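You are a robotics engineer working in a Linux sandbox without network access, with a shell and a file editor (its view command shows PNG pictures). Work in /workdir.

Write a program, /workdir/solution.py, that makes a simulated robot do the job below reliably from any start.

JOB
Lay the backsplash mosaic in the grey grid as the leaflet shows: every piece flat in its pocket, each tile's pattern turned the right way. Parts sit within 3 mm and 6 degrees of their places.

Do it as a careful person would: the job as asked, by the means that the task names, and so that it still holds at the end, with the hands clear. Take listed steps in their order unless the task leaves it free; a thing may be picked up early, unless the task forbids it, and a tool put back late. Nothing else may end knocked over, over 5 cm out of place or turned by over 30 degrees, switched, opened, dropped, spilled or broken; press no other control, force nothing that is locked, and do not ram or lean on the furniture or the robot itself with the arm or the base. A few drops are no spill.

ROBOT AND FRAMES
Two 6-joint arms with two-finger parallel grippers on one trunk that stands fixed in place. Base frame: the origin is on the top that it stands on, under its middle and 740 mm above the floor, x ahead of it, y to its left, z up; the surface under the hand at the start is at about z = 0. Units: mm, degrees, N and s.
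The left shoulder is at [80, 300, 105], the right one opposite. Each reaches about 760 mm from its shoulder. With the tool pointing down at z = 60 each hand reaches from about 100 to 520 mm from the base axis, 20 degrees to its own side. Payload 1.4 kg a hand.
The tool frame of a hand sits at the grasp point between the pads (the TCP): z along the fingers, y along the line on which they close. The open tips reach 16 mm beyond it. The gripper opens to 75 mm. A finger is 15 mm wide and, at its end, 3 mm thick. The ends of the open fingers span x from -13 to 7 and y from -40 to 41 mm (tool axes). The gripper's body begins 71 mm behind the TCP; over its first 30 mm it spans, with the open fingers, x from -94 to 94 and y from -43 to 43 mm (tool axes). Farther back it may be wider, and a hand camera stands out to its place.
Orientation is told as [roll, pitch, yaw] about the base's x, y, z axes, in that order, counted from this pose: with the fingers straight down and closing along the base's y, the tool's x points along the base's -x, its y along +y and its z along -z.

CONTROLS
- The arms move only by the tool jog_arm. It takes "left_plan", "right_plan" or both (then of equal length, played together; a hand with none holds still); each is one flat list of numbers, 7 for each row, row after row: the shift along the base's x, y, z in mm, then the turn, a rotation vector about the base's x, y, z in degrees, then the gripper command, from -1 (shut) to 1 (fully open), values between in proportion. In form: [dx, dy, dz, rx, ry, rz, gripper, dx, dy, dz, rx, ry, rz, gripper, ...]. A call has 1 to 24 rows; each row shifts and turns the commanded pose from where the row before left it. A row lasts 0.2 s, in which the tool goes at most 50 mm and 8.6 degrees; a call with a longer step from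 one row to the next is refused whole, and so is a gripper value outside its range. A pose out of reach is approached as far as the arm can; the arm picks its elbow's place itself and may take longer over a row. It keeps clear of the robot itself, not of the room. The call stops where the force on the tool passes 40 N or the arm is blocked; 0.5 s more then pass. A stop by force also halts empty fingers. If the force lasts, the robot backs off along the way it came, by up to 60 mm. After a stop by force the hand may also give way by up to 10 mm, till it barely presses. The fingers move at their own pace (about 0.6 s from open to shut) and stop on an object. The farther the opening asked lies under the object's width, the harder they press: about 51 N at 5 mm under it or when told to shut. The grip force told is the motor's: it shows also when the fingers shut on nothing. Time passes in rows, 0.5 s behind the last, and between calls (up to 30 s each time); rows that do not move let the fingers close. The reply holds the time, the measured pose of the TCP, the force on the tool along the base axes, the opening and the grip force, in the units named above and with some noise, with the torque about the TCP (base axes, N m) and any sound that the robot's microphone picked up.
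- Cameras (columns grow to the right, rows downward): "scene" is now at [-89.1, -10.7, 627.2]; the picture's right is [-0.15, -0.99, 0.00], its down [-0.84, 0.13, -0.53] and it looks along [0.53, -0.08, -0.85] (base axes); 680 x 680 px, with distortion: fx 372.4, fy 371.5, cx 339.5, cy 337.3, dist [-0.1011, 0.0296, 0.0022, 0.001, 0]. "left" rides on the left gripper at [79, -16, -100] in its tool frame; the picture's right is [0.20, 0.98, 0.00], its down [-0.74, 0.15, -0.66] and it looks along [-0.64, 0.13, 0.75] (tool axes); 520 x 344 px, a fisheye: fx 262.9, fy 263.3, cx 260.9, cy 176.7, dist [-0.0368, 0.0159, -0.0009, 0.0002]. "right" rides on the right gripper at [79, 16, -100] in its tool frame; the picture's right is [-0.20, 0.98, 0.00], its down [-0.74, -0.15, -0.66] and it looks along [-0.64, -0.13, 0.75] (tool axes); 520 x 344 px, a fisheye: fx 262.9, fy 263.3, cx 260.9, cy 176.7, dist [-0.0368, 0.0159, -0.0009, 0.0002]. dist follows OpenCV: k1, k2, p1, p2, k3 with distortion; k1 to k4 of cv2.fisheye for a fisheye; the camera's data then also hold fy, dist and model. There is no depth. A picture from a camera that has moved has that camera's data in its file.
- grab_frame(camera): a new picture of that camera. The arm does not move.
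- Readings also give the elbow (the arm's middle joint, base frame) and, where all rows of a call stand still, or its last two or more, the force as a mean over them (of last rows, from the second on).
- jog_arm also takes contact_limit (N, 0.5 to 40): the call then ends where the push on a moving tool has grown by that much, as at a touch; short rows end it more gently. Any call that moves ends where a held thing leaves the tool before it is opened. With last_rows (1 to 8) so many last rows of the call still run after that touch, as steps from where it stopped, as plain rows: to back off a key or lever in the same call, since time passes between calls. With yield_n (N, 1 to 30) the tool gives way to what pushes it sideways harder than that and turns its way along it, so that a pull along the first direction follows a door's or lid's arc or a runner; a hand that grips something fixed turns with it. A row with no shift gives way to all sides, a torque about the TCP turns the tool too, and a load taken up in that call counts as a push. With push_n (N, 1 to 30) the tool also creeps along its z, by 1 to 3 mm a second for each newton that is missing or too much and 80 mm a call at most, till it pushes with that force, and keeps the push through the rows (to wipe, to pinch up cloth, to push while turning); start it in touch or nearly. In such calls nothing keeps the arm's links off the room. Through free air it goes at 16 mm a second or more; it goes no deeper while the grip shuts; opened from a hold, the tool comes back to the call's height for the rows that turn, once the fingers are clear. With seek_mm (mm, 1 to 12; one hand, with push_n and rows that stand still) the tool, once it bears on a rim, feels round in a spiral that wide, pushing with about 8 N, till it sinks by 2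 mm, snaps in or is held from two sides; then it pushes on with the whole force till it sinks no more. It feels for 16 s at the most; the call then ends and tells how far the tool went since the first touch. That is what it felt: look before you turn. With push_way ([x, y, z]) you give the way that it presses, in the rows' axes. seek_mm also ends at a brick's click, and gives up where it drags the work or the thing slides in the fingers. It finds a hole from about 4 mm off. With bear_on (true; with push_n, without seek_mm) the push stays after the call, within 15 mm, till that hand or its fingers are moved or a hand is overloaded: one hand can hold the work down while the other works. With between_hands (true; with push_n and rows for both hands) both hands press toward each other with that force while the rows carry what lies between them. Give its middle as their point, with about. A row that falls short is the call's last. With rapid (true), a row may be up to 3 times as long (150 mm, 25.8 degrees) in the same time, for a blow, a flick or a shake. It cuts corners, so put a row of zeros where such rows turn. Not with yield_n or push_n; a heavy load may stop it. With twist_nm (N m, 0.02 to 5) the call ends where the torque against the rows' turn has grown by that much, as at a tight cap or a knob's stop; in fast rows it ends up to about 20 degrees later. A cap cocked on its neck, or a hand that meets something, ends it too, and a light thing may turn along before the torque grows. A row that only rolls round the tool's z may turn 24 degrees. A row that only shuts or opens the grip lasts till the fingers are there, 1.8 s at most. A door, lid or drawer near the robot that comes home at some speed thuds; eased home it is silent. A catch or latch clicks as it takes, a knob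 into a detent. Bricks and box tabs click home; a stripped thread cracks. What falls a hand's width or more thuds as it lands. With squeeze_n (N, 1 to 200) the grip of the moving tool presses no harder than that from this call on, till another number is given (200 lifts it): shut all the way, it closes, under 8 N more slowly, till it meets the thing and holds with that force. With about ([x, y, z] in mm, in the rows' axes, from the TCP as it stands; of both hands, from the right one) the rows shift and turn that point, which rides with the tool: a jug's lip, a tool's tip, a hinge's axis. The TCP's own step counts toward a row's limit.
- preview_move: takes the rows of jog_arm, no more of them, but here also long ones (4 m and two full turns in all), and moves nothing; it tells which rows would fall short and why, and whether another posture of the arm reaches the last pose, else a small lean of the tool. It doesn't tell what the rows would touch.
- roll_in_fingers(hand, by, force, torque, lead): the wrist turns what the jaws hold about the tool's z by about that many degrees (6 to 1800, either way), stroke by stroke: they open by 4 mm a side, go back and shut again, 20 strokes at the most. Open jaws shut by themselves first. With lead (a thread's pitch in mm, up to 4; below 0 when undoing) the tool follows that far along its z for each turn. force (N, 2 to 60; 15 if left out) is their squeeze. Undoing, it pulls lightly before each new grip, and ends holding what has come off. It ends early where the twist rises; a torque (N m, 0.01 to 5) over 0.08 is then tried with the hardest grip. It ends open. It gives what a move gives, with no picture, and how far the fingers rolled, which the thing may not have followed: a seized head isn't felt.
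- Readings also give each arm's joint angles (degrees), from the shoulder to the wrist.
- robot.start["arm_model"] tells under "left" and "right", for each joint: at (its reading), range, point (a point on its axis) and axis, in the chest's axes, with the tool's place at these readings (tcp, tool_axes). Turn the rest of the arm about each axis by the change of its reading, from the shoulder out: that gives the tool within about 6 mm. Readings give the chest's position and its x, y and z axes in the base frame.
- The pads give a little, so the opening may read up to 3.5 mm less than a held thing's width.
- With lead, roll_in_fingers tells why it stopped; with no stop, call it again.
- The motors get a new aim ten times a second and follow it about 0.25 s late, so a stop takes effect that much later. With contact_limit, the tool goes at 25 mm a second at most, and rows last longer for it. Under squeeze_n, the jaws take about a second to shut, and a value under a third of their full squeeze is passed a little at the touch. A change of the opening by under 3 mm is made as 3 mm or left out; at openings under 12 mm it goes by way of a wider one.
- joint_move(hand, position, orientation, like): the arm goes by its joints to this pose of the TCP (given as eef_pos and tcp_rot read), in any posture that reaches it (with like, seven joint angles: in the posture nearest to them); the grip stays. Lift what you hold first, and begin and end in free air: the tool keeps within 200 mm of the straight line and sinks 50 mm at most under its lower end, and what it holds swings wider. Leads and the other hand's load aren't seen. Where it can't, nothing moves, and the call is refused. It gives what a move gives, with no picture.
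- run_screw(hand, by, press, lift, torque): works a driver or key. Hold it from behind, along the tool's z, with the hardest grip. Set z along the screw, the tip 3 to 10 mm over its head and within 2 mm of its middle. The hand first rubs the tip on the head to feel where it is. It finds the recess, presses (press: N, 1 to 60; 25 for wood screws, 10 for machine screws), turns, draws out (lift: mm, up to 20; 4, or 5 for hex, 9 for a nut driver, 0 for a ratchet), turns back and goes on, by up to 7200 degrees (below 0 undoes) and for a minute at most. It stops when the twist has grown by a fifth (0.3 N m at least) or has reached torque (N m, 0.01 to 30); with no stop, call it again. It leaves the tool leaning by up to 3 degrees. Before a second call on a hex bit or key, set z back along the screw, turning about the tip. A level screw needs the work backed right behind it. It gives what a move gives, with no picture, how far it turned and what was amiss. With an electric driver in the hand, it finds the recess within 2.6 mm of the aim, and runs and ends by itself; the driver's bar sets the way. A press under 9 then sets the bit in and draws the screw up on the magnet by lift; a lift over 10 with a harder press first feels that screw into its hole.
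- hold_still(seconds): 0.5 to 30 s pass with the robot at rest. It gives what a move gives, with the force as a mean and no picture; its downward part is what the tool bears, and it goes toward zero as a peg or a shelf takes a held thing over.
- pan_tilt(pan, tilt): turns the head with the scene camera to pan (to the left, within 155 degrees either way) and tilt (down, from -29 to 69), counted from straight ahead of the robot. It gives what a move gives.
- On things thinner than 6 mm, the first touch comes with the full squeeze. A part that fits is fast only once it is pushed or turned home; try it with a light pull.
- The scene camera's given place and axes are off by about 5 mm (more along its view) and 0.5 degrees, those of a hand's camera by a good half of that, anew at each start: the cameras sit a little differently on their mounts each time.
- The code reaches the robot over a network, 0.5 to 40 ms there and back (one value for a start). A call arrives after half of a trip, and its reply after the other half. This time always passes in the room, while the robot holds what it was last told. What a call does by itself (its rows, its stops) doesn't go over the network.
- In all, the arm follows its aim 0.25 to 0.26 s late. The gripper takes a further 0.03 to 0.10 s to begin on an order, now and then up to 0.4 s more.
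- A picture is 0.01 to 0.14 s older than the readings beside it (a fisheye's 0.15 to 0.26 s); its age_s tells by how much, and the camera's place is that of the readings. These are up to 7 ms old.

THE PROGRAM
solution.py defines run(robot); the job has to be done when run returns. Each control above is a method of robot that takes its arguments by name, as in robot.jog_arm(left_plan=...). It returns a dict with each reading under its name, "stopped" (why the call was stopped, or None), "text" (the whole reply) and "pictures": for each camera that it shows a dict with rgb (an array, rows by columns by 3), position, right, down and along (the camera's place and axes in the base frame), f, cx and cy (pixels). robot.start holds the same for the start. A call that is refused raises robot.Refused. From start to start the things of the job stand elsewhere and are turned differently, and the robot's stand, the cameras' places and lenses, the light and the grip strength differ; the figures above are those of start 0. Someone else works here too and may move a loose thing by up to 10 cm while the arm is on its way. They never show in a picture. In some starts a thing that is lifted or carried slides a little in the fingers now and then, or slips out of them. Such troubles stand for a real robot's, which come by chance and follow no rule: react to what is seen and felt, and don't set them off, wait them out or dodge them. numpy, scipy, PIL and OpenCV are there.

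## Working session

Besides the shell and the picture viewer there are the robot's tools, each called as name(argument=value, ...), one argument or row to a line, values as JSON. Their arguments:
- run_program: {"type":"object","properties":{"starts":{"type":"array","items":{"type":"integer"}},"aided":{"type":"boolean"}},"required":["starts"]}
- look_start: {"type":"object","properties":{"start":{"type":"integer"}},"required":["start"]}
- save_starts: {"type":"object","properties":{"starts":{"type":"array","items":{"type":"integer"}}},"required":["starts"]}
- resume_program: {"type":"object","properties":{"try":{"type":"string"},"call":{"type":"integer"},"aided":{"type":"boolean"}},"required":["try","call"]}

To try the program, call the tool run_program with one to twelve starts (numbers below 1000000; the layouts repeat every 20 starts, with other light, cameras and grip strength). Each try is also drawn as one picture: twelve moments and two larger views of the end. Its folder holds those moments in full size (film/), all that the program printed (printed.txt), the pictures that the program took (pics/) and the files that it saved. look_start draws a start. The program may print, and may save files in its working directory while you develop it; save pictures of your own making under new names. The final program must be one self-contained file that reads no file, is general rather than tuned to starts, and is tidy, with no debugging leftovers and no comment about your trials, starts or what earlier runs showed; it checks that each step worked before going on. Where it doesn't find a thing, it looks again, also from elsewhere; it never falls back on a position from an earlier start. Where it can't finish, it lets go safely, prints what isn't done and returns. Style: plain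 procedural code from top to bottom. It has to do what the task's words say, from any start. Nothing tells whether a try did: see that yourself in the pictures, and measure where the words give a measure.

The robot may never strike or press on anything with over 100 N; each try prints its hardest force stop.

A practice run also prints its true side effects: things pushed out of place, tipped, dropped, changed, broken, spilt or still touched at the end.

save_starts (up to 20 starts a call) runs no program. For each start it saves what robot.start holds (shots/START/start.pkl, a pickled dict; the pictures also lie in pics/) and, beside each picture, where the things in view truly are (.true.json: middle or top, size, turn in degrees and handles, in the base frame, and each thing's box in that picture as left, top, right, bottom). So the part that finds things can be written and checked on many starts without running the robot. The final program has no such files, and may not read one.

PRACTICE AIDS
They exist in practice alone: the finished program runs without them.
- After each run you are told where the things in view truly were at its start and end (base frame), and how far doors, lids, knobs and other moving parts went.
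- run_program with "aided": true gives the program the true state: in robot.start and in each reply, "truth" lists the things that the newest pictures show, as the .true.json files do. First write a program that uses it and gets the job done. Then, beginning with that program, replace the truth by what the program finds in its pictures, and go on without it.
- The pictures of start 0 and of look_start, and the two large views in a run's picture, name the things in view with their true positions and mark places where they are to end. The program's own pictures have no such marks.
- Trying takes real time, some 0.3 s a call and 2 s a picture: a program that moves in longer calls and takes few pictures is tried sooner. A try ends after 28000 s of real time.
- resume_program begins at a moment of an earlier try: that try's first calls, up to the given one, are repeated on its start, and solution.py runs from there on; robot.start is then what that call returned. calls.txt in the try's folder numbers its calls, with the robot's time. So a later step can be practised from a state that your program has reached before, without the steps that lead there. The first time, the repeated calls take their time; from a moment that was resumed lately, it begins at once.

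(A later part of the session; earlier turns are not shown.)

run_program(
  starts=[26,29,31,32],
  aided=true,
)

```text
start 26: the program ran to its end; ended at 2017 s after 1179 calls; force stops 0; side effects: none; picture: runs/014_start26/film.png
truly, at the start (base frame, mm): blue tile middle [180.0, 75.0, 24.0], turned -93.0 degrees; yellow tile middle [180.0, -385.0, 24.0], turned -178.0 degrees; yellow tile middle [265.0, 155.0, 24.0], turned -89.0 degrees; blue tile middle [180.0, -305.0, 24.0], turned -92.0 degrees; green tile middle [350.0, -305.0, 24.0], turned -87.0 degrees; red tile middle [265.0, -385.0, 24.0], turned 93.0 degrees; red tile middle [350.0, 155.0, 24.0], turned -2.0 degrees; green tile middle [265.0, -305.0, 24.0], turned 89.0 degrees; blue tile middle [180.0, 155.0, 24.0], turned -177.0 degrees; yellow tile middle [265.0, 75.0, 24.0], turned -1.0 degrees; yellow tile middle [350.0, -385.0, 24.0], turned 179.0 degrees; blue tile middle [350.0, 75.0, 24.0], turned 88.0 degrees; long border strip middle [285.0, 280.0, 27.0], turned 0.0 degrees; short border strip middle [285.0, 230.0, 27.0], turned 0.0 degrees; long border strip middle [285.0, -510.0, 27.0], turned 0.0 degrees; short border strip middle [285.0, -460.0, 27.0], turned 0.0 degrees
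truly, at the end (base frame, mm): blue tile middle [337.0, -193.0, 21.0], turned 90.0 degrees; yellow tile middle [337.0, -89.0, 21.0], turned 180.0 degrees; yellow tile middle [233.0, -89.0, 21.0], turned -90.0 degrees; blue tile middle [234.0, -193.0, 21.0], turned 0.0 degrees; green tile middle [285.0, -193.0, 21.0], turned 180.0 degrees; red tile middle [286.0, -141.0, 21.0], turned 0.0 degrees; red tile middle [286.0, -89.0, 21.0], turned -180.0 degrees; green tile middle [285.0, -37.0, 21.0], turned 0.0 degrees; blue tile middle [233.0, -37.0, 21.0], turned -90.0 degrees; yellow tile middle [337.0, -141.0, 21.0], turned 90.0 degrees; yellow tile middle [233.0, -141.0, 21.0], turned 0.0 degrees; blue tile middle [337.0, -37.0, 21.0], turned -180.0 degrees; long border strip middle [197.0, -116.0, 24.0], turned -90.0 degrees; short border strip middle [285.0, -2.0, 24.0], turned 0.0 degrees; long border strip middle [373.0, -116.0, 24.0], turned 90.0 degrees; short border strip middle [285.0, -229.0, 24.0], turned 0.0 degrees
real 2216 cpu 184 empty []

start 29: the program ran to its end; ended at 2059 s after 1170 calls; force stops 0; side effects: none; picture: runs/014_start29/film.png
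truly, at the start (base frame, mm): blue tile middle [180.0, 125.0, 24.0], turned -93.0 degrees; yellow tile middle [180.0, -335.0, 24.0], turned -178.0 degrees; yellow tile middle [265.0, 205.0, 24.0], turned -89.0 degrees; blue tile middle [180.0, -255.0, 24.0], turned -92.0 degrees; green tile middle [350.0, -255.0, 24.0], turned -87.0 degrees; red tile middle [265.0, -335.0, 24.0], turned 93.0 degrees; red tile middle [350.0, 205.0, 24.0], turned -2.0 degrees; green tile middle [265.0, -255.0, 24.0], turned 89.0 degrees; blue tile middle [180.0, 205.0, 24.0], turned -177.0 degrees; yellow tile middle [265.0, 125.0, 24.0], turned -1.0 degrees; yellow tile middle [350.0, -335.0, 24.0], turned 179.0 degrees; blue tile middle [350.0, 125.0, 24.0], turned 88.0 degrees; long border strip middle [285.0, 330.0, 27.0], turned 0.0 degrees; short border strip middle [285.0, 280.0, 27.0], turned 0.0 degrees; long border strip middle [285.0, -460.0, 27.0], turned 0.0 degrees; short border strip middle [285.0, -410.0, 27.0], turned 0.0 degrees
truly, at the end (base frame, mm): blue tile middle [337.0, -143.0, 21.0], turned 90.0 degrees; yellow tile middle [234.0, -39.0, 21.0], turned -91.0 degrees; yellow tile middle [338.0, -39.0, 21.0], turned 180.0 degrees; blue tile middle [234.0, 13.0, 21.0], turned -90.0 degrees; green tile middle [285.0, -143.0, 21.0], turned 180.0 degrees; red tile middle [285.0, -40.0, 21.0], turned -180.0 degrees; red tile middle [285.0, -91.0, 21.0], turned 0.0 degrees; green tile middle [286.0, 13.0, 21.0], turned 0.0 degrees; blue tile middle [234.0, -143.0, 21.0], turned 0.0 degrees; yellow tile middle [234.0, -91.0, 21.0], turned 0.0 degrees; yellow tile middle [337.0, -92.0, 21.0], turned 90.0 degrees; blue tile middle [337.0, 13.0, 21.0], turned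 180.0 degrees; long border strip middle [198.0, -65.0, 24.0], turned -90.0 degrees; short border strip middle [286.0, 49.0, 24.0], turned 0.0 degrees; long border strip middle [374.0, -65.0, 24.0], turned 90.0 degrees; short border strip middle [286.0, -179.0, 24.0], turned 0.0 degrees
real 2324 cpu 135 empty []

start 31: the program ran to its end; ended at 2146 s after 1303 calls; force stops 0; side effects: none; picture: runs/014_start31/film.png
truly, at the start (base frame, mm): blue tile middle [180.0, 25.0, 24.0], turned -93.0 degrees; yellow tile middle [180.0, -435.0, 24.0], turned -178.0 degrees; yellow tile middle [265.0, 105.0, 24.0], turned -89.0 degrees; blue tile middle [180.0, -355.0, 24.0], turned -92.0 degrees; green tile middle [350.0, -355.0, 24.0], turned -87.0 degrees; red tile middle [265.0, -435.0, 24.0], turned 93.0 degrees; red tile middle [350.0, 105.0, 24.0], turned -2.0 degrees; green tile middle [265.0, -355.0, 24.0], turned 89.0 degrees; blue tile middle [180.0, 105.0, 24.0], turned -177.0 degrees; yellow tile middle [265.0, 25.0, 24.0], turned -1.0 degrees; yellow tile middle [350.0, -435.0, 24.0], turned 179.0 degrees; blue tile middle [350.0, 25.0, 24.0], turned 88.0 degrees; long border strip middle [285.0, 230.0, 27.0], turned 0.0 degrees; short border strip middle [285.0, 180.0, 27.0], turned 0.0 degrees; long border strip middle [285.0, -560.0, 27.0], turned 0.0 degrees; short border strip middle [285.0, -510.0, 27.0], turned 0.0 degrees
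truly, at the end (base frame, mm): blue tile middle [337.0, -87.0, 21.0], turned -180.0 degrees; yellow tile middle [233.0, -192.0, 21.0], turned 0.0 degrees; yellow tile middle [233.0, -139.0, 21.0], turned -90.0 degrees; blue tile middle [233.0, -87.0, 21.0], turned -90.0 degrees; green tile middle [285.0, -87.0, 21.0], turned 0.0 degrees; red tile middle [285.0, -191.0, 21.0], turned 0.0 degrees; red tile middle [285.0, -139.0, 21.0], turned -180.0 degrees; green tile middle [285.0, -243.0, 21.0], turned -180.0 degrees; blue tile middle [233.0, -243.0, 21.0], turned 0.0 degrees; yellow tile middle [337.0, -191.0, 21.0], turned 90.0 degrees; yellow tile middle [337.0, -140.0, 21.0], turned -180.0 degrees; blue tile middle [338.0, -243.0, 21.0], turned 90.0 degrees; long border strip middle [197.0, -166.0, 24.0], turned -90.0 degrees; short border strip middle [284.0, -51.0, 24.0], turned 0.0 degrees; long border strip middle [373.0, -166.0, 24.0], turned 90.0 degrees; short border strip middle [286.0, -279.0, 24.0], turned 0.0 degrees
real 2325 cpu 238 empty []

start 32: the program ran to its end; ended at 1795 s after 1058 calls; force stops 0; side effects: none; picture: runs/014_start32/film.png
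truly, at the start (base frame, mm): blue tile middle [230.0, 75.0, 24.0], turned -93.0 degrees; yellow tile middle [230.0, -385.0, 24.0], turned -178.0 degrees; yellow tile middle [315.0, 155.0, 24.0], turned -89.0 degrees; blue tile middle [230.0, -305.0, 24.0], turned -92.0 degrees; green tile middle [400.0, -305.0, 24.0], turned -87.0 degrees; red tile middle [315.0, -385.0, 24.0], turned 93.0 degrees; red tile middle [400.0, 155.0, 24.0], turned -2.0 degrees; green tile middle [315.0, -305.0, 24.0], turned 89.0 degrees; blue tile middle [230.0, 155.0, 24.0], turned -177.0 degrees; yellow tile middle [315.0, 75.0, 24.0], turned -1.0 degrees; yellow tile middle [400.0, -385.0, 24.0], turned 179.0 degrees; blue tile middle [400.0, 75.0, 24.0], turned 88.0 degrees; long border strip middle [335.0, 280.0, 27.0], turned 0.0 degrees; short border strip middle [335.0, 230.0, 27.0], turned 0.0 degrees; long border strip middle [335.0, -510.0, 27.0], turned 0.0 degrees; short border strip middle [335.0, -460.0, 27.0], turned 0.0 degrees
truly, at the end (base frame, mm): blue tile middle [387.0, -193.0, 21.0], turned 90.0 degrees; yellow tile middle [283.0, -141.0, 21.0], turned 0.0 degrees; yellow tile middle [284.0, -89.0, 21.0], turned -90.0 degrees; blue tile middle [283.0, -192.0, 21.0], turned 0.0 degrees; green tile middle [335.0, -37.0, 21.0], turned -1.0 degrees; red tile middle [335.0, -89.0, 21.0], turned -180.0 degrees; red tile middle [336.0, -141.0, 21.0], turned 0.0 degrees; green tile middle [336.0, -193.0, 21.0], turned 180.0 degrees; blue tile middle [283.0, -36.0, 21.0], turned -90.0 degrees; yellow tile middle [387.0, -141.0, 21.0], turned 90.0 degrees; yellow tile middle [388.0, -89.0, 21.0], turned 180.0 degrees; blue tile middle [388.0, -37.0, 21.0],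 turned 180.0 degrees; long border strip middle [248.0, -115.0, 24.0], turned -90.0 degrees; short border strip middle [335.0, -1.0, 24.0], turned 0.0 degrees; long border strip middle [424.0, -114.0, 24.0], turned 90.0 degrees; short border strip middle [336.0, -229.0, 24.0], turned 0.0 degrees
real 2022 cpu 148 empty [16, 18]
```

```bash
cd /workdir; ls; ls runs | tail -20; wc -l src/*.py; cat dev/data2.py; cat dev/brief.sh
```

```text
dev
keep
pics
runs
shots
solution.py
src
src_v1
src_v2
src_v3
src_v4
start0
009_start20
009_start21
009_start22
009_start23
009_start24
009_start30
010_start0
011_start21
011_start22
011_start23
011_start30
012_start21
012_start25
012_start40
012_start43
013_start0
014_start26
014_start29
014_start31
014_start32
  255 src/a_base.py
  289 src/b_vision.py
  391 src/c_arm.py
  667 src/d_job.py
 1602 total
ATTEMPTS = 3
def true_of(views, place):
    for view in views[::-1]:
        T = view.get('truth') or []
        T = T.get('things', []) if isinstance(T, dict) else T
        for t in T:
            if t['name'] == 'corner tile' and np.hypot(*(np.array(t['centre'][:2]) - place[:2])) < 25:
                return t
def all_round(job, arm, piece, label):
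    place, views = piece['pose'][:3, 3], []
    rise(job, arm, 64)
    for yaw in range(-180, 180, 60):
        poses = [(back / 10 + abs(lean) / 10, pointing_down(np.r_[place[0] - back, place[1], 66], yaw + RNG.uniform(-20, 20), lean)) for back in (0, 40) for lean in (0, -15, 15, -30, 30)]
        cost, pose = min(((cost + strain(job, arm, pose, OPEN) + 99 * (intrusion(job, pose, OPEN) > -8), pose) for cost, pose in poses), key=lambda o: o[0])
        if cost < 15:
            views.append((solve(arm, pose)[5], pose))
    views = [look(job, arm) for _, pose in sorted(views, key=lambda v: v[0]) if move(job, arm, pose, OPEN, 2)]
    if views:
        note('round', views, None, job, arm, start=piece['pose']); NOTES[-1].update(label=label, index=[t is piece for t in job['things']].index(True))
    t = true_of(views, place)
    print('  ROUND', label, [v['number'] for v in views], t and (t['centre'], t['yaw'], t['tilt'], t['foot_top_z']), piece['pose'][:2, 3])
    return t
RNG = np.random.default_rng(int(time.time()))
_fill = fill
def fill(job, pocket, offset=None):
    if pocket['kind'] != 'corner':
        return _fill(job, pocket)
    if missing(job, 'corner'):
        survey(job, ['corner'])
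    plan = choose_plan(job, pocket)
    if not plan:
        print('NO PLAN'); return
    arm, piece = plan['arm'], plan['piece']
    print(pocket['name'], plan['tag'], piece['pose'][:2, 3].round(), 't', job['time'], '#', job['shots'], 'offset', offset)
    OFFSETS[:] = [offset] if offset is not None else []
    carry_out(job, plan); OFFSETS[:] = []
    if plan['target'] is not None and np.linalg.norm((piece['pose'] - pocket['pose'])[:2, 3]) < 3 and arm['gap'] > 10:
        t = all_round(job, arm, piece, 'placed')
        if t is None or t['tilt'] < 25:
            if t:
                piece['pose'] = level_pose(np.r_[np.array(t['centre'][:2]) + SHIFT(job), t['foot_top_z'][1] - (t['tilt'] > 3)], yaw_of(piece['pose']))
            piece['examined'] = True
            if t is None or t['tilt'] < 3:
                piece['pocket'], pocket['piece'] = pocket, piece
            return
    examine(job, piece)
def SHIFT(job):
    g = job['things'][0]['pose'][:2, 3]
    return g - (min((285, 335), key=lambda x: abs(x - g[0])), min((-65, -115, -165), key=lambda y: abs(y - g[1])))
def verify(job):
    corners = job['pockets'][16:]
    for k in range(14):
        pocket = corners[k % 4]
        if pocket['piece']:
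            pocket['piece']['pocket'] = None; pocket['piece']['tried'] = []; pocket['piece'] = None
        size, angle = RNG.uniform(2.2, 3.3), RNG.uniform(0, 6.283)
        way = np.array([np.cos(angle), np.sin(angle), 0])
        fill(job, pocket, size * way / np.abs(way).max())
        if not pocket['piece'] and k > 9 or any(p['kind'] == 'toppled' for p in pieces(job)):
            fill(job, pocket)
    make_room(job, None); take_picture(job, 'scene'); raise SystemExit
#!/bin/bash
# brief.sh run [from-pattern] [n]
grep -v "settle\|  #[0-9]\|survey" $1/log.txt | sed -n "/${2:-grid}/,\$p" | sed 's/np.float64//g; s/  */ /g; s/True/T/g; s/False/F/g' | cut -c1-${4:-150} | head -${3:-80}
```

```bash
cd /workdir; cat src/a_base.py src/b_vision.py
```

```text
"""Lay the backsplash mosaic of the leaflet in the grey grid.

The head camera finds the grid and the pieces. Each arm is then calibrated on the grid with its hand
camera, and every piece is picked, lowered into its pocket and checked under that camera.
Poses are 4 x 4 matrices in the base frame; units are mm and degrees.
"""
from functools import lru_cache
from itertools import product

import cv2
import numpy as np
from scipy.fft import irfft2, next_fast_len, rfft2
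from scipy.ndimage import gaussian_filter1d
from scipy.optimize import linear_sum_assignment
from scipy.spatial.transform import Rotation

# The things of the job. A piece's frame lies in the middle of its top face, the grid's on its floor.
TILES = ('blue', 'yellow', 'green', 'red')
STRIPS = ('long', 'short')
CORNERS = ('corner', 'toppled')  # a corner piece that stands, and one that lies on its side
SIZE = {'long': (204, 16, 15), 'short': (152, 16, 15), 'corner': (16, 16, 19), 'toppled': (19, 16, 16),
        **{kind: (48, 48, 10) for kind in TILES}}
ROUNDING = {kind: 0.8 if kind in TILES else 1.5 for kind in SIZE}
STRIP_RIM = np.array([0.3, 0.3, 1.4])  # how far in and down from its edges a strip's bright top seems to end
SHEEN = 0.3  # by how much its glossy rim makes a dark corner piece look smaller
SYMMETRY = {'grid': 180, 'long': 180, 'short': 180, 'corner': 90, 'toppled': 180, **{kind: 360 for kind in TILES}}
COLOUR = {'blue': (45, 80, 160), 'yellow': (215, 165, 45), 'green': (50, 135, 90), 'red': (175, 55, 50),
          'long': (220, 218, 205), 'short': (220, 218, 205), 'corner': (45, 45, 48), 'toppled': (45, 45, 48),
          'grid': (115, 130, 145), 'leaflet': (185, 190, 198), 'white': (225, 225, 215), 'wood': (180, 158, 115)}
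SIDE_LIGHT = (0.64, 0.59, 0.48)
BOARD, STAND, FLOOR, RIM = 12.0, 19.0, 16.0, 21.0
GRID_INSIDE, GRID_OUTSIDE, BOARD_OUTSIDE = (99.0, 125.1), (105.8, 131.9), (160, 435)
RIBS_X, RIBS_Y = (-78, -26, 26, 78), (-104, -52, 0, 52, 104)
LEAFLET, LEAFLET_TILT = (150, 211), 60

# The leaflet's steps: kind, place in the grid and turn of each piece.
STEPS = (
    (('blue', 52, 78, 180), ('yellow', 52, 26, 180), ('yellow', 52, -26, 90), ('blue', 52, -78, 90)),
    (('green', 0, 78, 0), ('red', 0, 26, 180), ('red', 0, -26, 0), ('green', 0, -78, 180)),
    (('blue', -52, 78, -90), ('yellow', -52, 26, -90), ('yellow', -52, -26, 0), ('blue', -52, -78, 0)),
    (('short', 0, 114, 0), ('short', 0, -114, 0), ('long', 88, 0, 90), ('long', -88, 0, 90)),
    (('corner', 88, 114, 0), ('corner', 88, -114, 0), ('corner', -88, 114, 0), ('corner', -88, -114, 0)),
)

# The hand, in tool axes. A finger's points are x, distance outward from its pad, and z.
DOWN = np.diag([-1.0, 1.0, -1.0])
OPEN = 75.0
FINGER_EDGES = (((6.02, 2.92, 16), (6.54, 7.42, -11.71), 1), ((6.54, 7.42, -11.71), (6.64, 21.13, -45), 1),
                ((-6.89, 0, 16), (-47.9, 0, -40), -1), ((6.02, 0, 16), (-6.89, 0, 16), -1))
FINGER_PARTS = (((6, 0, 16), (6, 3, 16), (-7, 0, 16), (-7, 3, 16),
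                 (7, 0, -12), (7, 7.5, -12), (-27, 0, -12), (-27, 6, -12)),
                ((7, 0, -12), (7, 7.5, -12), (-27, 0, -12), (-27, 6, -12), (7, 0, -48), (7, 26, -48),
                 (-52, 0, -48), (7, 0, -75), (7, 26, -75), (-52, 0, -75)))
HAND_CORNERS = [(x, side * y, z) for side in (-1, 1)
                for x, y, z in ((94, 43, -71), (-94, 43, -71), (105, 40, -115), (0, 60, -45), (-20, 72, -70))]
TIP = (-0.4, 0, 16)
JOINTS = [0, 1, 3, 4, 5, 6]
LAG = np.array([0.07, 0.22, 0.1, 0.33, 0.4, 0.55])  # by how much friction holds each joint back

# Heights: of the hand over a piece while it looks, and of a carried piece's underside.
HOVER, CARRY = 45, 47


# ---------------------------------------------------------------- geometry

def pose_of(place=(0, 0, 0), turn=(0, 0, 0)):
    """The pose with this place and this rotation vector."""
    pose = np.eye(4)
    pose[:3, :3] = Rotation.from_rotvec(np.radians(turn)).as_matrix()
    pose[:3, 3] = place
    return pose


def pose_with_axes(place, axes):
    return pose_of(place, Rotation.from_matrix(np.transpose(axes)).as_rotvec(degrees=True))


def level_pose(place, yaw):
    return pose_of(place, (0, 0, yaw))


def inverse(pose):
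    return np.linalg.inv(pose)


def apply(pose, points):
    return np.asarray(points, float) @ pose[:3, :3].T + pose[:3, 3]


def difference(a, b):
    """Shift and rotation vector that lead from pose b to pose a."""
    turn = Rotation.from_matrix(a[:3, :3] @ b[:3, :3].T).as_rotvec()
    return np.r_[a[:3, 3] - b[:3, 3], np.degrees(turn)]


def motion_about(pivot, change):
    """The motion that shifts the pivot by change[:3] and turns about it by change[3:]."""
    motion = pose_of(turn=change[3:])
    motion[:3, 3] = pivot + change[:3] - motion[:3, :3] @ pivot
    return motion


def raised(pose, height):
    return pose_of((0, 0, height)) @ pose


def turned_towards(pose, reference, period):
    """The pose turned about its own z by whole periods, to come nearest to the reference."""
    turn = yaw_of(inverse(reference) @ pose)
    return pose @ level_pose((0, 0, 0), wrapped(turn, period) - turn)


def yaw_of(pose):
    return np.degrees(np.arctan2(pose[1, 0], pose[0, 0]))


def tilt_of(pose):
    return np.degrees(np.arccos(np.clip(pose[2, 2], -1, 1)))


def wrapped(angle, period=360):
    return (angle + period / 2) % period - period / 2


def unit(vectors):
    return vectors / (np.linalg.norm(vectors, axis=-1, keepdims=True) + 1e-12)


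def filled(corners, steps):
    """Points along all the lines between these corners."""
    corners = np.array(corners, float)
    return np.vstack([(corners[:, None] * (steps - k) + corners * k).reshape(-1, 3) / steps for k in range(1, steps // 2 + 1)])


def spread(*sigmas):
    return np.diag(np.square(sigmas, dtype=float))


# ---------------------------------------------------------------- what the things look like

def is_white(kind, x, y):
    """Where a tile's pattern is white."""
    if kind == 'blue':
        return np.abs(np.hypot(x - 24, y - 24) - 26.15) < 9.75
    if kind == 'red':
        return np.abs(np.hypot(x, y - 24) - 13.7) < 7.1
    if kind == 'yellow':
        return x + y > 6.05
    if kind == 'green':
        return (np.abs(x) < 20.1) & (y < 20 - 1.25 * np.abs(x)) & (y > 4.05 - 1.205 * np.abs(x))
    return np.zeros(np.shape(x), bool)


@lru_cache(None)
def blocks(kind):
    """The boxes that a thing is made of, as lowest and highest corner."""
    if kind == 'leaflet':
        return [(-np.r_[LEAFLET, 0.5], np.r_[LEAFLET, 0])]
    if kind != 'grid':
        x, y, z = np.array(SIZE[kind]) * (0.5, 0.5, 1)
        return [(np.array([-x, -y, -z]), np.array([x, y, 0]))]
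    (ix, iy), (ox, oy), rim = GRID_INSIDE, GRID_OUTSIDE, RIM - FLOOR
    corners = [((-ox, -oy, BOARD - FLOOR), (ox, oy, 0))]
    for s in (-1, 1):
        corners += [((s * ix, -oy, 0), (s * ox, oy, rim)), ((-ix, s * iy, 0), (ix, s * oy, rim))]
    return [(np.minimum(a, b), np.maximum(a, b)) for a, b in corners]


def line(a, b, trust=1.0, margin=2.0, spacing=2.2, rib=False, bulge=(0, 0, 0)):
    """Samples along an edge: point, direction, bulge, how far it can be trusted, and whether it is a rib's flank.

    The points of a rounded edge lie on its axis, and the bulge leads from there to the middle of the rounding.
    """
    a, b = np.array(a, float), np.array(b, float)
    length, way = np.linalg.norm(b - a), unit(b - a)
    along = np.linspace(margin, length - margin, max(3, int(length / spacing)))
    return np.c_[a + along[:, None] * way, np.tile(np.r_[way, bulge, trust, rib], (len(along), 1))]


def rectangle(x, y, z, trust=1.0, spacing=2.2):
    corners = [(x, y, z), (-x, y, z), (-x, -y, z), (x, -y, z)]
    return [line(corners[i - 1], corners[i], trust, spacing=spacing) for i in range(4)]


def arc(x, y, radius, first, last, count):
    a = np.radians(np.linspace(first, last, count))
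    return np.c_[x + radius * np.cos(a), y + radius * np.sin(a), 0 * a, -np.sin(a), np.cos(a),
                 np.tile((0, 0, 0, 0, 1, 0), (count, 1))]


@lru_cache(None)
def outline(kind):
    """Samples of all the edges of a thing. Edges at its foot lie in shadow and are trusted less."""
    if kind == 'grid':
        rim = RIM - FLOOR
        edges = rectangle(*GRID_OUTSIDE, rim, 1, 4) + rectangle(*GRID_INSIDE, rim, 0.9, 4)
        edges += rectangle(*GRID_OUTSIDE, BOARD - FLOOR, 0.1, 4)
        for s in (-1, 1):
            edges += [line((x + s, -104 * s, 1.65), (x + s, 104 * s, 1.65), 0.4, 5, 6, True) for x in RIBS_X]
            edges += [line((78 * s, y + s, 1.65), (-78 * s, y + s, 1.65), 0.4, 5, 6, True) for y in RIBS_Y]
        return np.vstack(edges)
    if kind == 'leaflet':
        return np.vstack(rectangle(*LEAFLET, 0, 1, 8))
    if kind in STRIPS:
        x, y, z = np.array(SIZE[kind]) * (0.5, 0.5, 0) - STRIP_RIM
        return np.vstack([line((s * x, -y, z), (s * x, y, z), 1, 2.5, 1) for s in (-1, 1)]
                         + [line((-x, s * y, z), (x, s * y, z), 1, 4, 3.5) for s in (-1, 1)])
    half, middle, edges = np.array(SIZE[kind]) / 2 - ROUNDING[kind], (0, 0, -SIZE[kind][2] / 2), []
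    for axis, i, j in product(range(3), (-1, 1), (-1, 1)):
        way, side = np.roll((1, 0, 0), axis), np.roll((0, i, j), axis)
        edges.append(line(middle + half * (side - way), middle + half * (side + way), (0.15, 0.4, 1)[side[2] + 1],
                          1.2, 2.2 if half @ way > 10 else 1.2, bulge=ROUNDING[kind] * unit(side)))
    if kind == 'blue':
        edges += [arc(24, 24, 16.4, 188, 262, 10), arc(24, 24, 35.9, 184, 266, 22)]
    if kind == 'red':
        edges += [arc(0, 24, 6.6, 195, 345, 10), arc(0, 24, 20.8, 186, 354, 28)]
    if kind == 'yellow':
        edges += [line((-17.95, 24, 0), (24, -17.95, 0), margin=4)]
    if kind == 'green':
        for side in (-20.1, 20.1):
            edges += [line((0, 20, 0), (side, -5.1, 0)), line((0, 4.05, 0), (side, -20.2, 0), margin=3),
                      line((side, -5.1, 0), (side, -20.2, 0), margin=3)]
    return np.vstack(edges)


def trace(eye, rays, things):
    """For each ray from the eye: the index of the thing that it meets (or -1), the colour and the distance."""
    who, far = np.full(len(rays), -1), np.full(len(rays), 1e9)
    colour = np.tile(np.array(COLOUR['wood'], float), (len(rays), 1))
    for index, thing in enumerate(things):
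        kind, back = thing['kind'], inverse(thing['pose'])
        origin, ways = apply(back, eye), rays @ back[:3, :3].T
        near = np.flatnonzero(origin @ origin - (ways @ origin) ** 2 < np.sum(np.square(blocks(kind)[0][0])) + 99)
        ways = np.where(np.abs(ways[near]) < 1e-9, 1e-9, ways[near])
        for low, high in blocks(kind) if len(near) else ():
            t1, t2 = (low - origin) / ways, (high - origin) / ways
            entries = np.minimum(t1, t2)
            t = entries.max(1)
            hit = (t < np.maximum(t1, t2).min(1)) & (t > 0) & (t < far[near])
            face, point = entries[hit].argmax(1), origin + ways[hit] * t[hit, None]
            shade = np.where(face[:, None] == 2, 1, 0.6 if kind == 'grid' else SIDE_LIGHT) * COLOUR[kind]
            shade[(face == 2) & (point[:, 2] > -1) & is_white(kind, point[:, 0], point[:, 1])] = COLOUR['white']
            who[near[hit]], colour[near[hit]], far[near[hit]] = index, shade, t[hit]
    return who, colour, far


def heights_under(points, things):
    """Height of the highest of the things, or else of the board or the table, at each point."""
    eye = np.r_[points[:, :2].mean(0), 1e4]
    rays = unit(points - eye)
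    far = trace(eye, rays, things)[2]
    on_board = (np.abs(apply(inverse(things[0]['pose']), points)[:, :2]) < BOARD_OUTSIDE).all(1)
    return np.maximum(eye[2] + far * rays[:, 2], BOARD * on_board)


# ---------------------------------------------------------------- pictures

def view_of(picture):
    """A picture with the pose that its camera reports and a map of the pixels that can be used."""
    pose = pose_with_axes(picture['position'], [picture['right'], picture['down'], picture['along']])
    image = picture['rgb'].astype(np.float32)
    return dict(picture, pose=pose, image=image, clear=np.ones(image.shape[:2], np.uint8))


def project(view, points):
    """Pixels of points of the base frame. Points far outside the view land off the picture."""
    x, y, z = np.moveaxis(apply(inverse(view['pose']), points), -1, 0)
    k, off_axis = view['dist'], np.hypot(x, y) + 1e-9
    if view['model'] == 'fisheye':
        angle = np.minimum(np.arctan2(off_axis, z), 1.5)
        scale = angle * np.polyval([k[3], k[2], k[1], k[0], 1], angle ** 2) / off_axis
        u, v = x * scale, y * scale
    else:
        z = np.maximum(z, off_axis / 2)
        x, y = x / z, y / z
        r2 = x * x + y * y
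        scale = np.polyval([k[4], k[1], k[0], 1], r2)
        u = x * scale + 2 * k[2] * x * y + k[3] * (r2 + 2 * x * x)
        v = y * scale + 2 * k[3] * x * y + k[2] * (r2 + 2 * y * y)
    return np.stack([view['f'] * u + view['cx'], view['fy'] * v + view['cy']], -1)


def sample(image, pixels, method=cv2.INTER_LINEAR):
    return cv2.remap(image, pixels.astype(np.float32), None, method)


def disc(radius):
    return cv2.getStructuringElement(cv2.MORPH_ELLIPSE, (2 * radius + 1, 2 * radius + 1))


def finger_hulls(gap):
    """Points all over each convex part of the two fingers, in tool axes."""
    parts = [(np.array(part) + (0, gap / 2, 0)) * (1, side, 1) for part in FINGER_PARTS for side in (-1, 1)]
    return [filled(part, 3) for part in parts]


def mask_hand(view, mount, gap):
    """Strike the fingers, the gripper and the fisheye's dark corners from the usable pixels."""
    hidden = np.zeros_like(view['clear'])
    for points in finger_hulls(gap):
        pixels = project(dict(view, pose=mount), points).round().astype(np.int32)
        cv2.fillConvexPoly(hidden, cv2.convexHull(pixels), 1)
    rows, columns = np.indices(hidden.shape)
    hidden[(np.hypot(columns - view['cx'], rows - view['cy']) > view['f']) | (rows > view['cy'] + 105)] = 1
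    hidden[:1], hidden[:, :1], hidden[:, -1:] = 1, 1, 1
    view['clear'] = 1 - cv2.dilate(hidden, disc(3))


def tones(colours):
    """Brightness and two hues on a log scale, where light and colour cast only add a constant."""
    mix = np.array([[0.2, 0.2, 0.2], [1, -1, 0], [0.35, 0.35, -0.7]])
    return (np.log(np.maximum(colours, 0) + 15) @ mix.T).astype(np.float32)


def strip_faults(view, kind, pose):
    """In how many ways this isn't such a strip: it is whiter than either side, and goes on as far as its kind does."""
    along = np.r_[8:70:12, SIZE['long'][0] / 2 - np.array([12, 9, 6])]
    rows = [[(side * x, y, 0) for x in along] for y in (0, -24, 24) for side in (-1, 1)]
    pixels = project(view, apply(pose, rows))
    middle, left, right = tones(sample(view['image'], pixels))[..., 2].reshape(3, 2, -1)
    clear = sample(view['clear'], pixels, cv2.INTER_NEAREST).reshape(3, 2, -1) > 0
    goes_on = np.median(middle[:, -3:], 1) < np.median(middle[:, :-3]) + 0.08
    whiter = (np.minimum(left, right) > middle + 0.04)[clear.all(0)]
    return np.where(clear[0, :, -3:].all(1), goes_on != (kind == 'long'), 0.2).sum() + (whiter.sum() < 0.4 * len(whiter))


def search(view, kind, centre, radius):
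    """Level poses near the centre at which the picture looks like a thing of this kind: (score, pose), best first."""
    size = 2 * np.array(GRID_OUTSIDE) if kind == 'grid' else SIZE[kind][:2]
    length, eye = np.hypot(*size), view['pose'][:3, 3]
    step = 1.5 if kind in CORNERS else 2 if kind in TILES else 3 if kind in STRIPS else 5
    margin, reach = 5 if kind in CORNERS else 4, int(radius / step)
    half = int((length / 2 + 15) / step) + margin

    def plane(n):
        return np.asarray(centre) + step * np.moveaxis(np.mgrid[-n:n + 1, -n:n + 1, 0:1], 0, -1)[:, :, 0]

    def spectrum(a):
        return rfft2(a.astype(np.float32), shape, axes=(0, 1))

    def sums(product):
        return irfft2(product, shape, axes=(0, 1))[:2 * reach + 1, :2 * reach + 1]

    pixels = project(view, plane(half + reach))
    shape = (next_fast_len(len(pixels), True),) * 2
    blur = max(0.3, 0.4 * step * view['f'] / np.linalg.norm(eye - centre))
    image = tones(sample(cv2.GaussianBlur(view['image'], None, blur), pixels))
    clear = sample(view['clear'], pixels, cv2.INTER_NEAREST)
    f_clear, f_image = spectrum(clear), spectrum(clear[..., None] * image)
    f_square = spectrum(clear * (image ** 2).sum(2))
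    rays = unit(plane(half) - eye).reshape(-1, 3)
    yaws = np.arange(0, SYMMETRY[kind], 15 if length < 100 else 3) - 90
    scores = []
    for yaw in yaws:
        who, colour, _ = trace(eye, rays, [dict(kind=kind, pose=level_pose(centre, yaw))])
        body = (who == 0).astype(np.uint8).reshape(2 * half + 1, -1)
        weight = body + cv2.dilate(body, disc(margin))
        model = tones(cv2.GaussianBlur(colour.reshape(*body.shape, 3), None, 0.6))
        f_weight, f_model = spectrum(weight).conj(), spectrum(weight[..., None] * model).conj()
        count = np.maximum(sums(f_clear * f_weight), 1)
        seen, expected = sums(f_image * f_weight[..., None]), sums(f_clear[..., None] * f_model)
        both = sums((f_image * f_model).sum(2)) - (seen * expected).sum(2) / count
        in_image = sums(f_square * f_weight) - (seen ** 2).sum(2) / count
        in_model = sums(f_clear * spectrum(weight * (model ** 2).sum(2)).conj()) - (expected ** 2).sum(2) / count
        in_model = np.maximum(in_model, 0.1)
        scale = np.sqrt(np.maximum(in_image, 0.15 * in_model) * in_model)
        scores.append(both / scale * np.clip(count / weight.sum() / 0.3 - 1, 0, 1))
    best, turn = np.max(scores, 0).astype(np.float32), yaws[np.argmax(scores, 0)]
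    peaks = np.argwhere((best >= cv2.dilate(best, disc(3))) & (best > 0.35))
    found = [(float(best[i, j]), level_pose(plane(reach)[i, j], turn[i, j])) for i, j in peaks]
    if kind in STRIPS:
        found = [(score - 0.25 * strip_faults(view, kind, pose), pose) for score, pose in found]
    return sorted(found, key=lambda match: -match[0])[:6]


def edge_pixels(view, points, ways, across):
    """Pixels of edge samples, and the edges' normals in the picture on the side of 'across'."""
    pixels = project(view, points)
    tangent = unit(project(view, points + 0.2 * ways) - pixels)
    normal = np.c_[-tangent[:, 1], tangent[:, 0]]
    return pixels, normal * np.sign(((project(view, points + 0.2 * across) - pixels) * normal).sum(1))[:, None]


def edge_samples(eye, thing):
    """A thing's edge samples in the base frame: point, direction, depth in its box, trust and streak.

    A streak is an edge that shows as a line: 1 for a rib's dark flank, -1 for the glint on a corner piece.
    """
    samples, pose = outline(thing['kind']), thing['pose']
    points, trust, streak = apply(pose, samples[:, :3]), samples[:, 9], samples[:, 10]
    ways, bulge = samples[:, 3:6] @ pose[:3, :3].T, samples[:, 6:9] @ pose[:3, :3].T
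    # A rounded edge is seen where the rays graze it, or else as a crease along its middle.
    across, radius = unit(np.cross(points - eye, ways)), np.linalg.norm(bulge, axis=1)
    sideways, forward = (across * bulge).sum(1), (np.cross(across, ways) * bulge).sum(1)
    angle = np.degrees(np.arctan2(np.abs(sideways), forward)) * (radius > 0)
    crease, sheen = angle < 45, SHEEN * (thing['kind'] in CORNERS)
    points = points + np.where(crease[:, None], bulge, across * (np.sign(sideways) * (radius - sheen))[:, None])
    if thing['kind'] in CORNERS:
        streak = -1.0 * (crease & (trust == 1))
    depth = 0.45 * radius + sheen + np.linalg.norm(STRIP_RIM) * (thing['kind'] in STRIPS)
    # A face that is seen very obliquely mirrors the background, so its far edge doesn't show.
    return np.c_[points, ways, depth, trust, streak][angle < 120]


def visible_edges(view, things, chosen):
    """The edge samples of the chosen things that show in the picture and can't be mistaken for their neighbours."""
    eye = view['pose'][:3, 3]
    parts = [edge_samples(eye, things[index]) for index in chosen]
    samples = np.c_[np.vstack(parts), np.repeat(chosen, [len(part) for part in parts])]
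    samples = samples[sample(view['clear'], project(view, samples[None, :, :3]), cv2.INTER_NEAREST)[0] > 0]
    if len(samples) == 0:
        return dict(points=samples)
    points, ways, (depth, trust, streak, owner) = samples[:, :3], samples[:, 3:6], samples[:, 6:].T
    rays, distance = unit(points - eye), np.linalg.norm(points - eye, axis=1)
    across = np.cross(rays, ways)
    steps = np.array([-5, -2.5, -0.15, 0, 0.15, 2.5, 5])[:, None]
    fan = unit(rays + (steps / view['f'] + np.sign(steps) * depth / distance)[..., None] * unit(across))
    who, colour, far = (a.reshape(7, len(rays), *a.shape[1:]) for a in trace(eye, fan.reshape(-1, 3), things))
    # Beside a piece, the grid's floor lies in shadow.
    colour[(who == 0) & (owner > 0) & (eye[2] + far * fan[..., 2] < RIM - 0.5)] *= 0.5
    change, beside = colour[4] - colour[2], np.diff(colour, axis=0)[[0, 1, 4, 5]]
    contrast = np.linalg.norm(change, axis=1)
    distinct = ((np.linalg.norm(beside[1:3], axis=2) < 0.5 * contrast).all(0)
                & ((beside * change).sum(2) < 0.6 * contrast ** 2).all(0) & (contrast > 40))
    shows = (far[3] > distance - 4) & (who[[2, 4]] == owner).any(0) & (np.linalg.norm(across, axis=1) > 0.25)
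    facing = (streak < 0) | (across[:, 2] < 0.25 * rays[:, 2])
    keep = shows & np.where(streak == 0, distinct, (who[1:6] == owner).all(0) & facing)
    pixels, normal = edge_pixels(view, points[keep], ways[keep], unit(across[keep]))
    trust = trust * np.where((owner > 0) & (len(chosen) > 1), 0.3, 1)
    return dict(points=points[keep], pixels=pixels, normal=normal, trust=trust[keep], streak=streak[keep],
                owner=owner[keep],  # DEBUG
                before=colour[2][keep], after=colour[4][keep], inner=(who[2] == who[4])[keep])


def measure_edges(view, edges, reach):
    """How far along its normal each edge lies from where it is expected, in pixels, and how strong it is."""
    def slope(profile):
        return (profile[:, 4:] + profile[:, 3:-1] - profile[:, 1:-3] - profile[:, :-4]) / 2

    steps, normal = np.arange(-reach - 2, reach + 2.1, 0.5), edges['normal']
    pixels = edges['pixels'][:, None] + steps[:, None] * normal[:, None]
    tangent = np.c_[-normal[:, 1], normal[:, 0]][:, None]
    profile = np.mean([sample(view['image'], pixels + t * tangent, cv2.INTER_CUBIC) for t in (-1.2, 0, 1.2)], 0)
    profile, steps, rows = np.maximum(profile, 0), steps[2:-2], np.arange(len(normal))
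    before, after = edges['before'], edges['after']
    change = unit(after) - unit(before)
    same_hue = np.linalg.norm(change, axis=1) < 0.16
    plain = same_hue | (np.maximum(before[:, 2], after[:, 2]) > 200)
    change[plain] = (after - before)[plain] * (0.6, 0.8, 1)
    # A dark line is a rising edge of the profile's slope, a bright line a falling one.
    streak = edges['streak'] != 0
    profile[streak] = np.maximum(128 + 5 * gaussian_filter1d(profile[streak], 2.5, axis=1, order=1), 0)
    change[streak] = edges['streak'][streak, None]
    score = (slope(profile) * unit(change)[:, None]).sum(2)
    # Which of a thing's own faces is the brighter depends on the light.
    crease = same_hue & edges['inner'] & ~streak
    score[crease] = np.maximum(score[crease], -0.7 * score[crease])
    middle = score[:, 2:-2]
    peaks = np.where((middle >= score[:, 1:-3]) & (middle > score[:, 3:-1]) & (middle > 3), middle, 0)
    at = np.argmax(peaks * np.exp(-0.5 * (steps[2:-2] / (reach + 0.5)) ** 2), axis=1)
    strength = peaks[rows, at]

    # Blur acts on the light itself, so the exact place is taken with the gamma undone.
    light = slope((profile / 255) ** 2.2)
    light = (light * unit(light[rows, at + 2])[:, None]).sum(2)
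    at = at + 1 + np.argmax([light[rows, at + k] for k in (1, 2, 3)], axis=0)
    a, b, c = light[rows, at - 1], light[rows, at], light[rows, at + 1]
    return steps[at] + np.clip(0.25 * (a - c) / np.minimum(a - 2 * b + c, -1e-9), -0.75, 0.75), strength


def edge_equations(view, edges, reach, pivot):
    """For each edge sample: how it moves with a motion about the pivot, its offset, strength and trust."""
    points = edges['points']
    if len(points) == 0:
        return np.zeros((0, 9))
    moved = project(view, points + 0.1 * np.eye(3)[:, None]) - edges['pixels']
    gradient = (moved * edges['normal']).sum(2).T / 0.1
    offset, strength = measure_edges(view, edges, reach)
    return np.c_[gradient, np.radians(np.cross(points - pivot, gradient)), offset, strength, edges['trust']]


def align(views, edges_after, pivot, covariance, reaches, start=np.zeros(6)):
    """The motion about the pivot that brings a model's edges onto those of the pictures.

    edges_after(view, motion) gives the model's edge samples; the covariance tells how far it may be expected to move.
    Gives the motion, its remaining covariance and the number and share of the edges that were found, or None.
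    """
    x, prior = np.array(start, float), np.linalg.inv(covariance)
    for reach in reaches:
        edges = [edges_after(view, motion_about(pivot, x)) for view in views]
        table = np.vstack([edge_equations(*seen, reach, pivot + x[:3]) for seen in zip(views, edges)])
        if len(table) < 6:
            return None
        design, (offset, strength, trust) = table[:, :6], table[:, 6:].T
        # Neighbouring samples share their errors, hence the large variance of a single one.
        certainty = trust / (0.8 ** 2 + (10 / (strength + 1e-3)) ** 2)
        # From afar, only the clearest edges can be told from their neighbours.
        certainty *= trust == 1 if reach > 6 else 1
        change = np.zeros(6)
        for width in np.geomspace(reach, max(0.6, reach / 4), 5):
            weight = certainty / (1 + ((offset - design @ change) / width) ** 2) ** 2
            information = design.T @ (design * weight[:, None]) + prior
            change = np.linalg.solve(information, design.T @ (weight * offset) - prior @ x)
        x = x + change
    found = (np.abs(offset - design @ change) < 1) & (strength > 0)
    return dict(motion=motion_about(pivot, x), covariance=np.linalg.inv(information), count=int(found.sum()),
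                edges=dict(offset=offset, rest=offset - design @ change, strength=strength, **{k: np.concatenate([e[k] for e in edges if k in e]) for k in ('pixels', 'normal', 'trust')}, view=np.repeat([v.get('number', 0) for v in views], [len(e['points']) for e in edges])), x=x,  # DEBUG
                share=np.average(found, weights=trust))


def align_things(views, things, chosen, pivot, covariance, reaches, start=np.zeros(6)):
    """Align the chosen things as one rigid group, while the others only hide and back them."""
    def edges_after(view, motion):
        moved = [dict(t, pose=motion @ t['pose']) if i in chosen else t for i, t in enumerate(things)]
        return visible_edges(view, moved, chosen)

    return align(views, edges_after, pivot, covariance, reaches, start)


def find_mount(view, nominal):
    """The camera's true pose on the hand, from the outline of the open fingers, or None."""
    view = dict(view, pose=nominal)
    parts = []
    for side in (-1, 1):
        for a, b, outward in FINGER_EDGES:
            a, b = (np.array([a, b]) + (0, OPEN / 2, 0)) * (1, side, 1)
            samples = line(a, b, 0.3 if a[2] - b[2] > 50 else 1)
            parts.append(np.c_[samples, np.tile((0, side * outward, 0), (len(samples), 1))])
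        samples = line((6.02, side * OPEN / 2, 16), (6.02, side * (OPEN / 2 + 2.92), 16), margin=0.95)
        parts.append(np.c_[samples, np.tile((0, 0, 1), (len(samples), 1))])
    samples = np.vstack(parts)
    never = np.zeros(len(samples), bool)

    def edges_after(view, motion):
        points = apply(motion, samples[:, :3])
        pixels, normal = edge_pixels(view, points, samples[:, 3:6], samples[:, 11:])
        return dict(points=points, pixels=pixels, normal=normal, trust=samples[:, 9], streak=never, inner=never,
                    before=np.full(points.shape, 40.0), after=np.full(points.shape, 210.0))

    fit = align([view], edges_after, nominal[:3, 3], spread(3, 3, 3, 0.2, 0.2, 0.2), (20, 14, 8, 5, 3, 2, 2))
    note('mount', view, fit)  # DEBUG
    return inverse(fit['motion']) @ nominal if fit and fit['share'] > 0.6 else None
```

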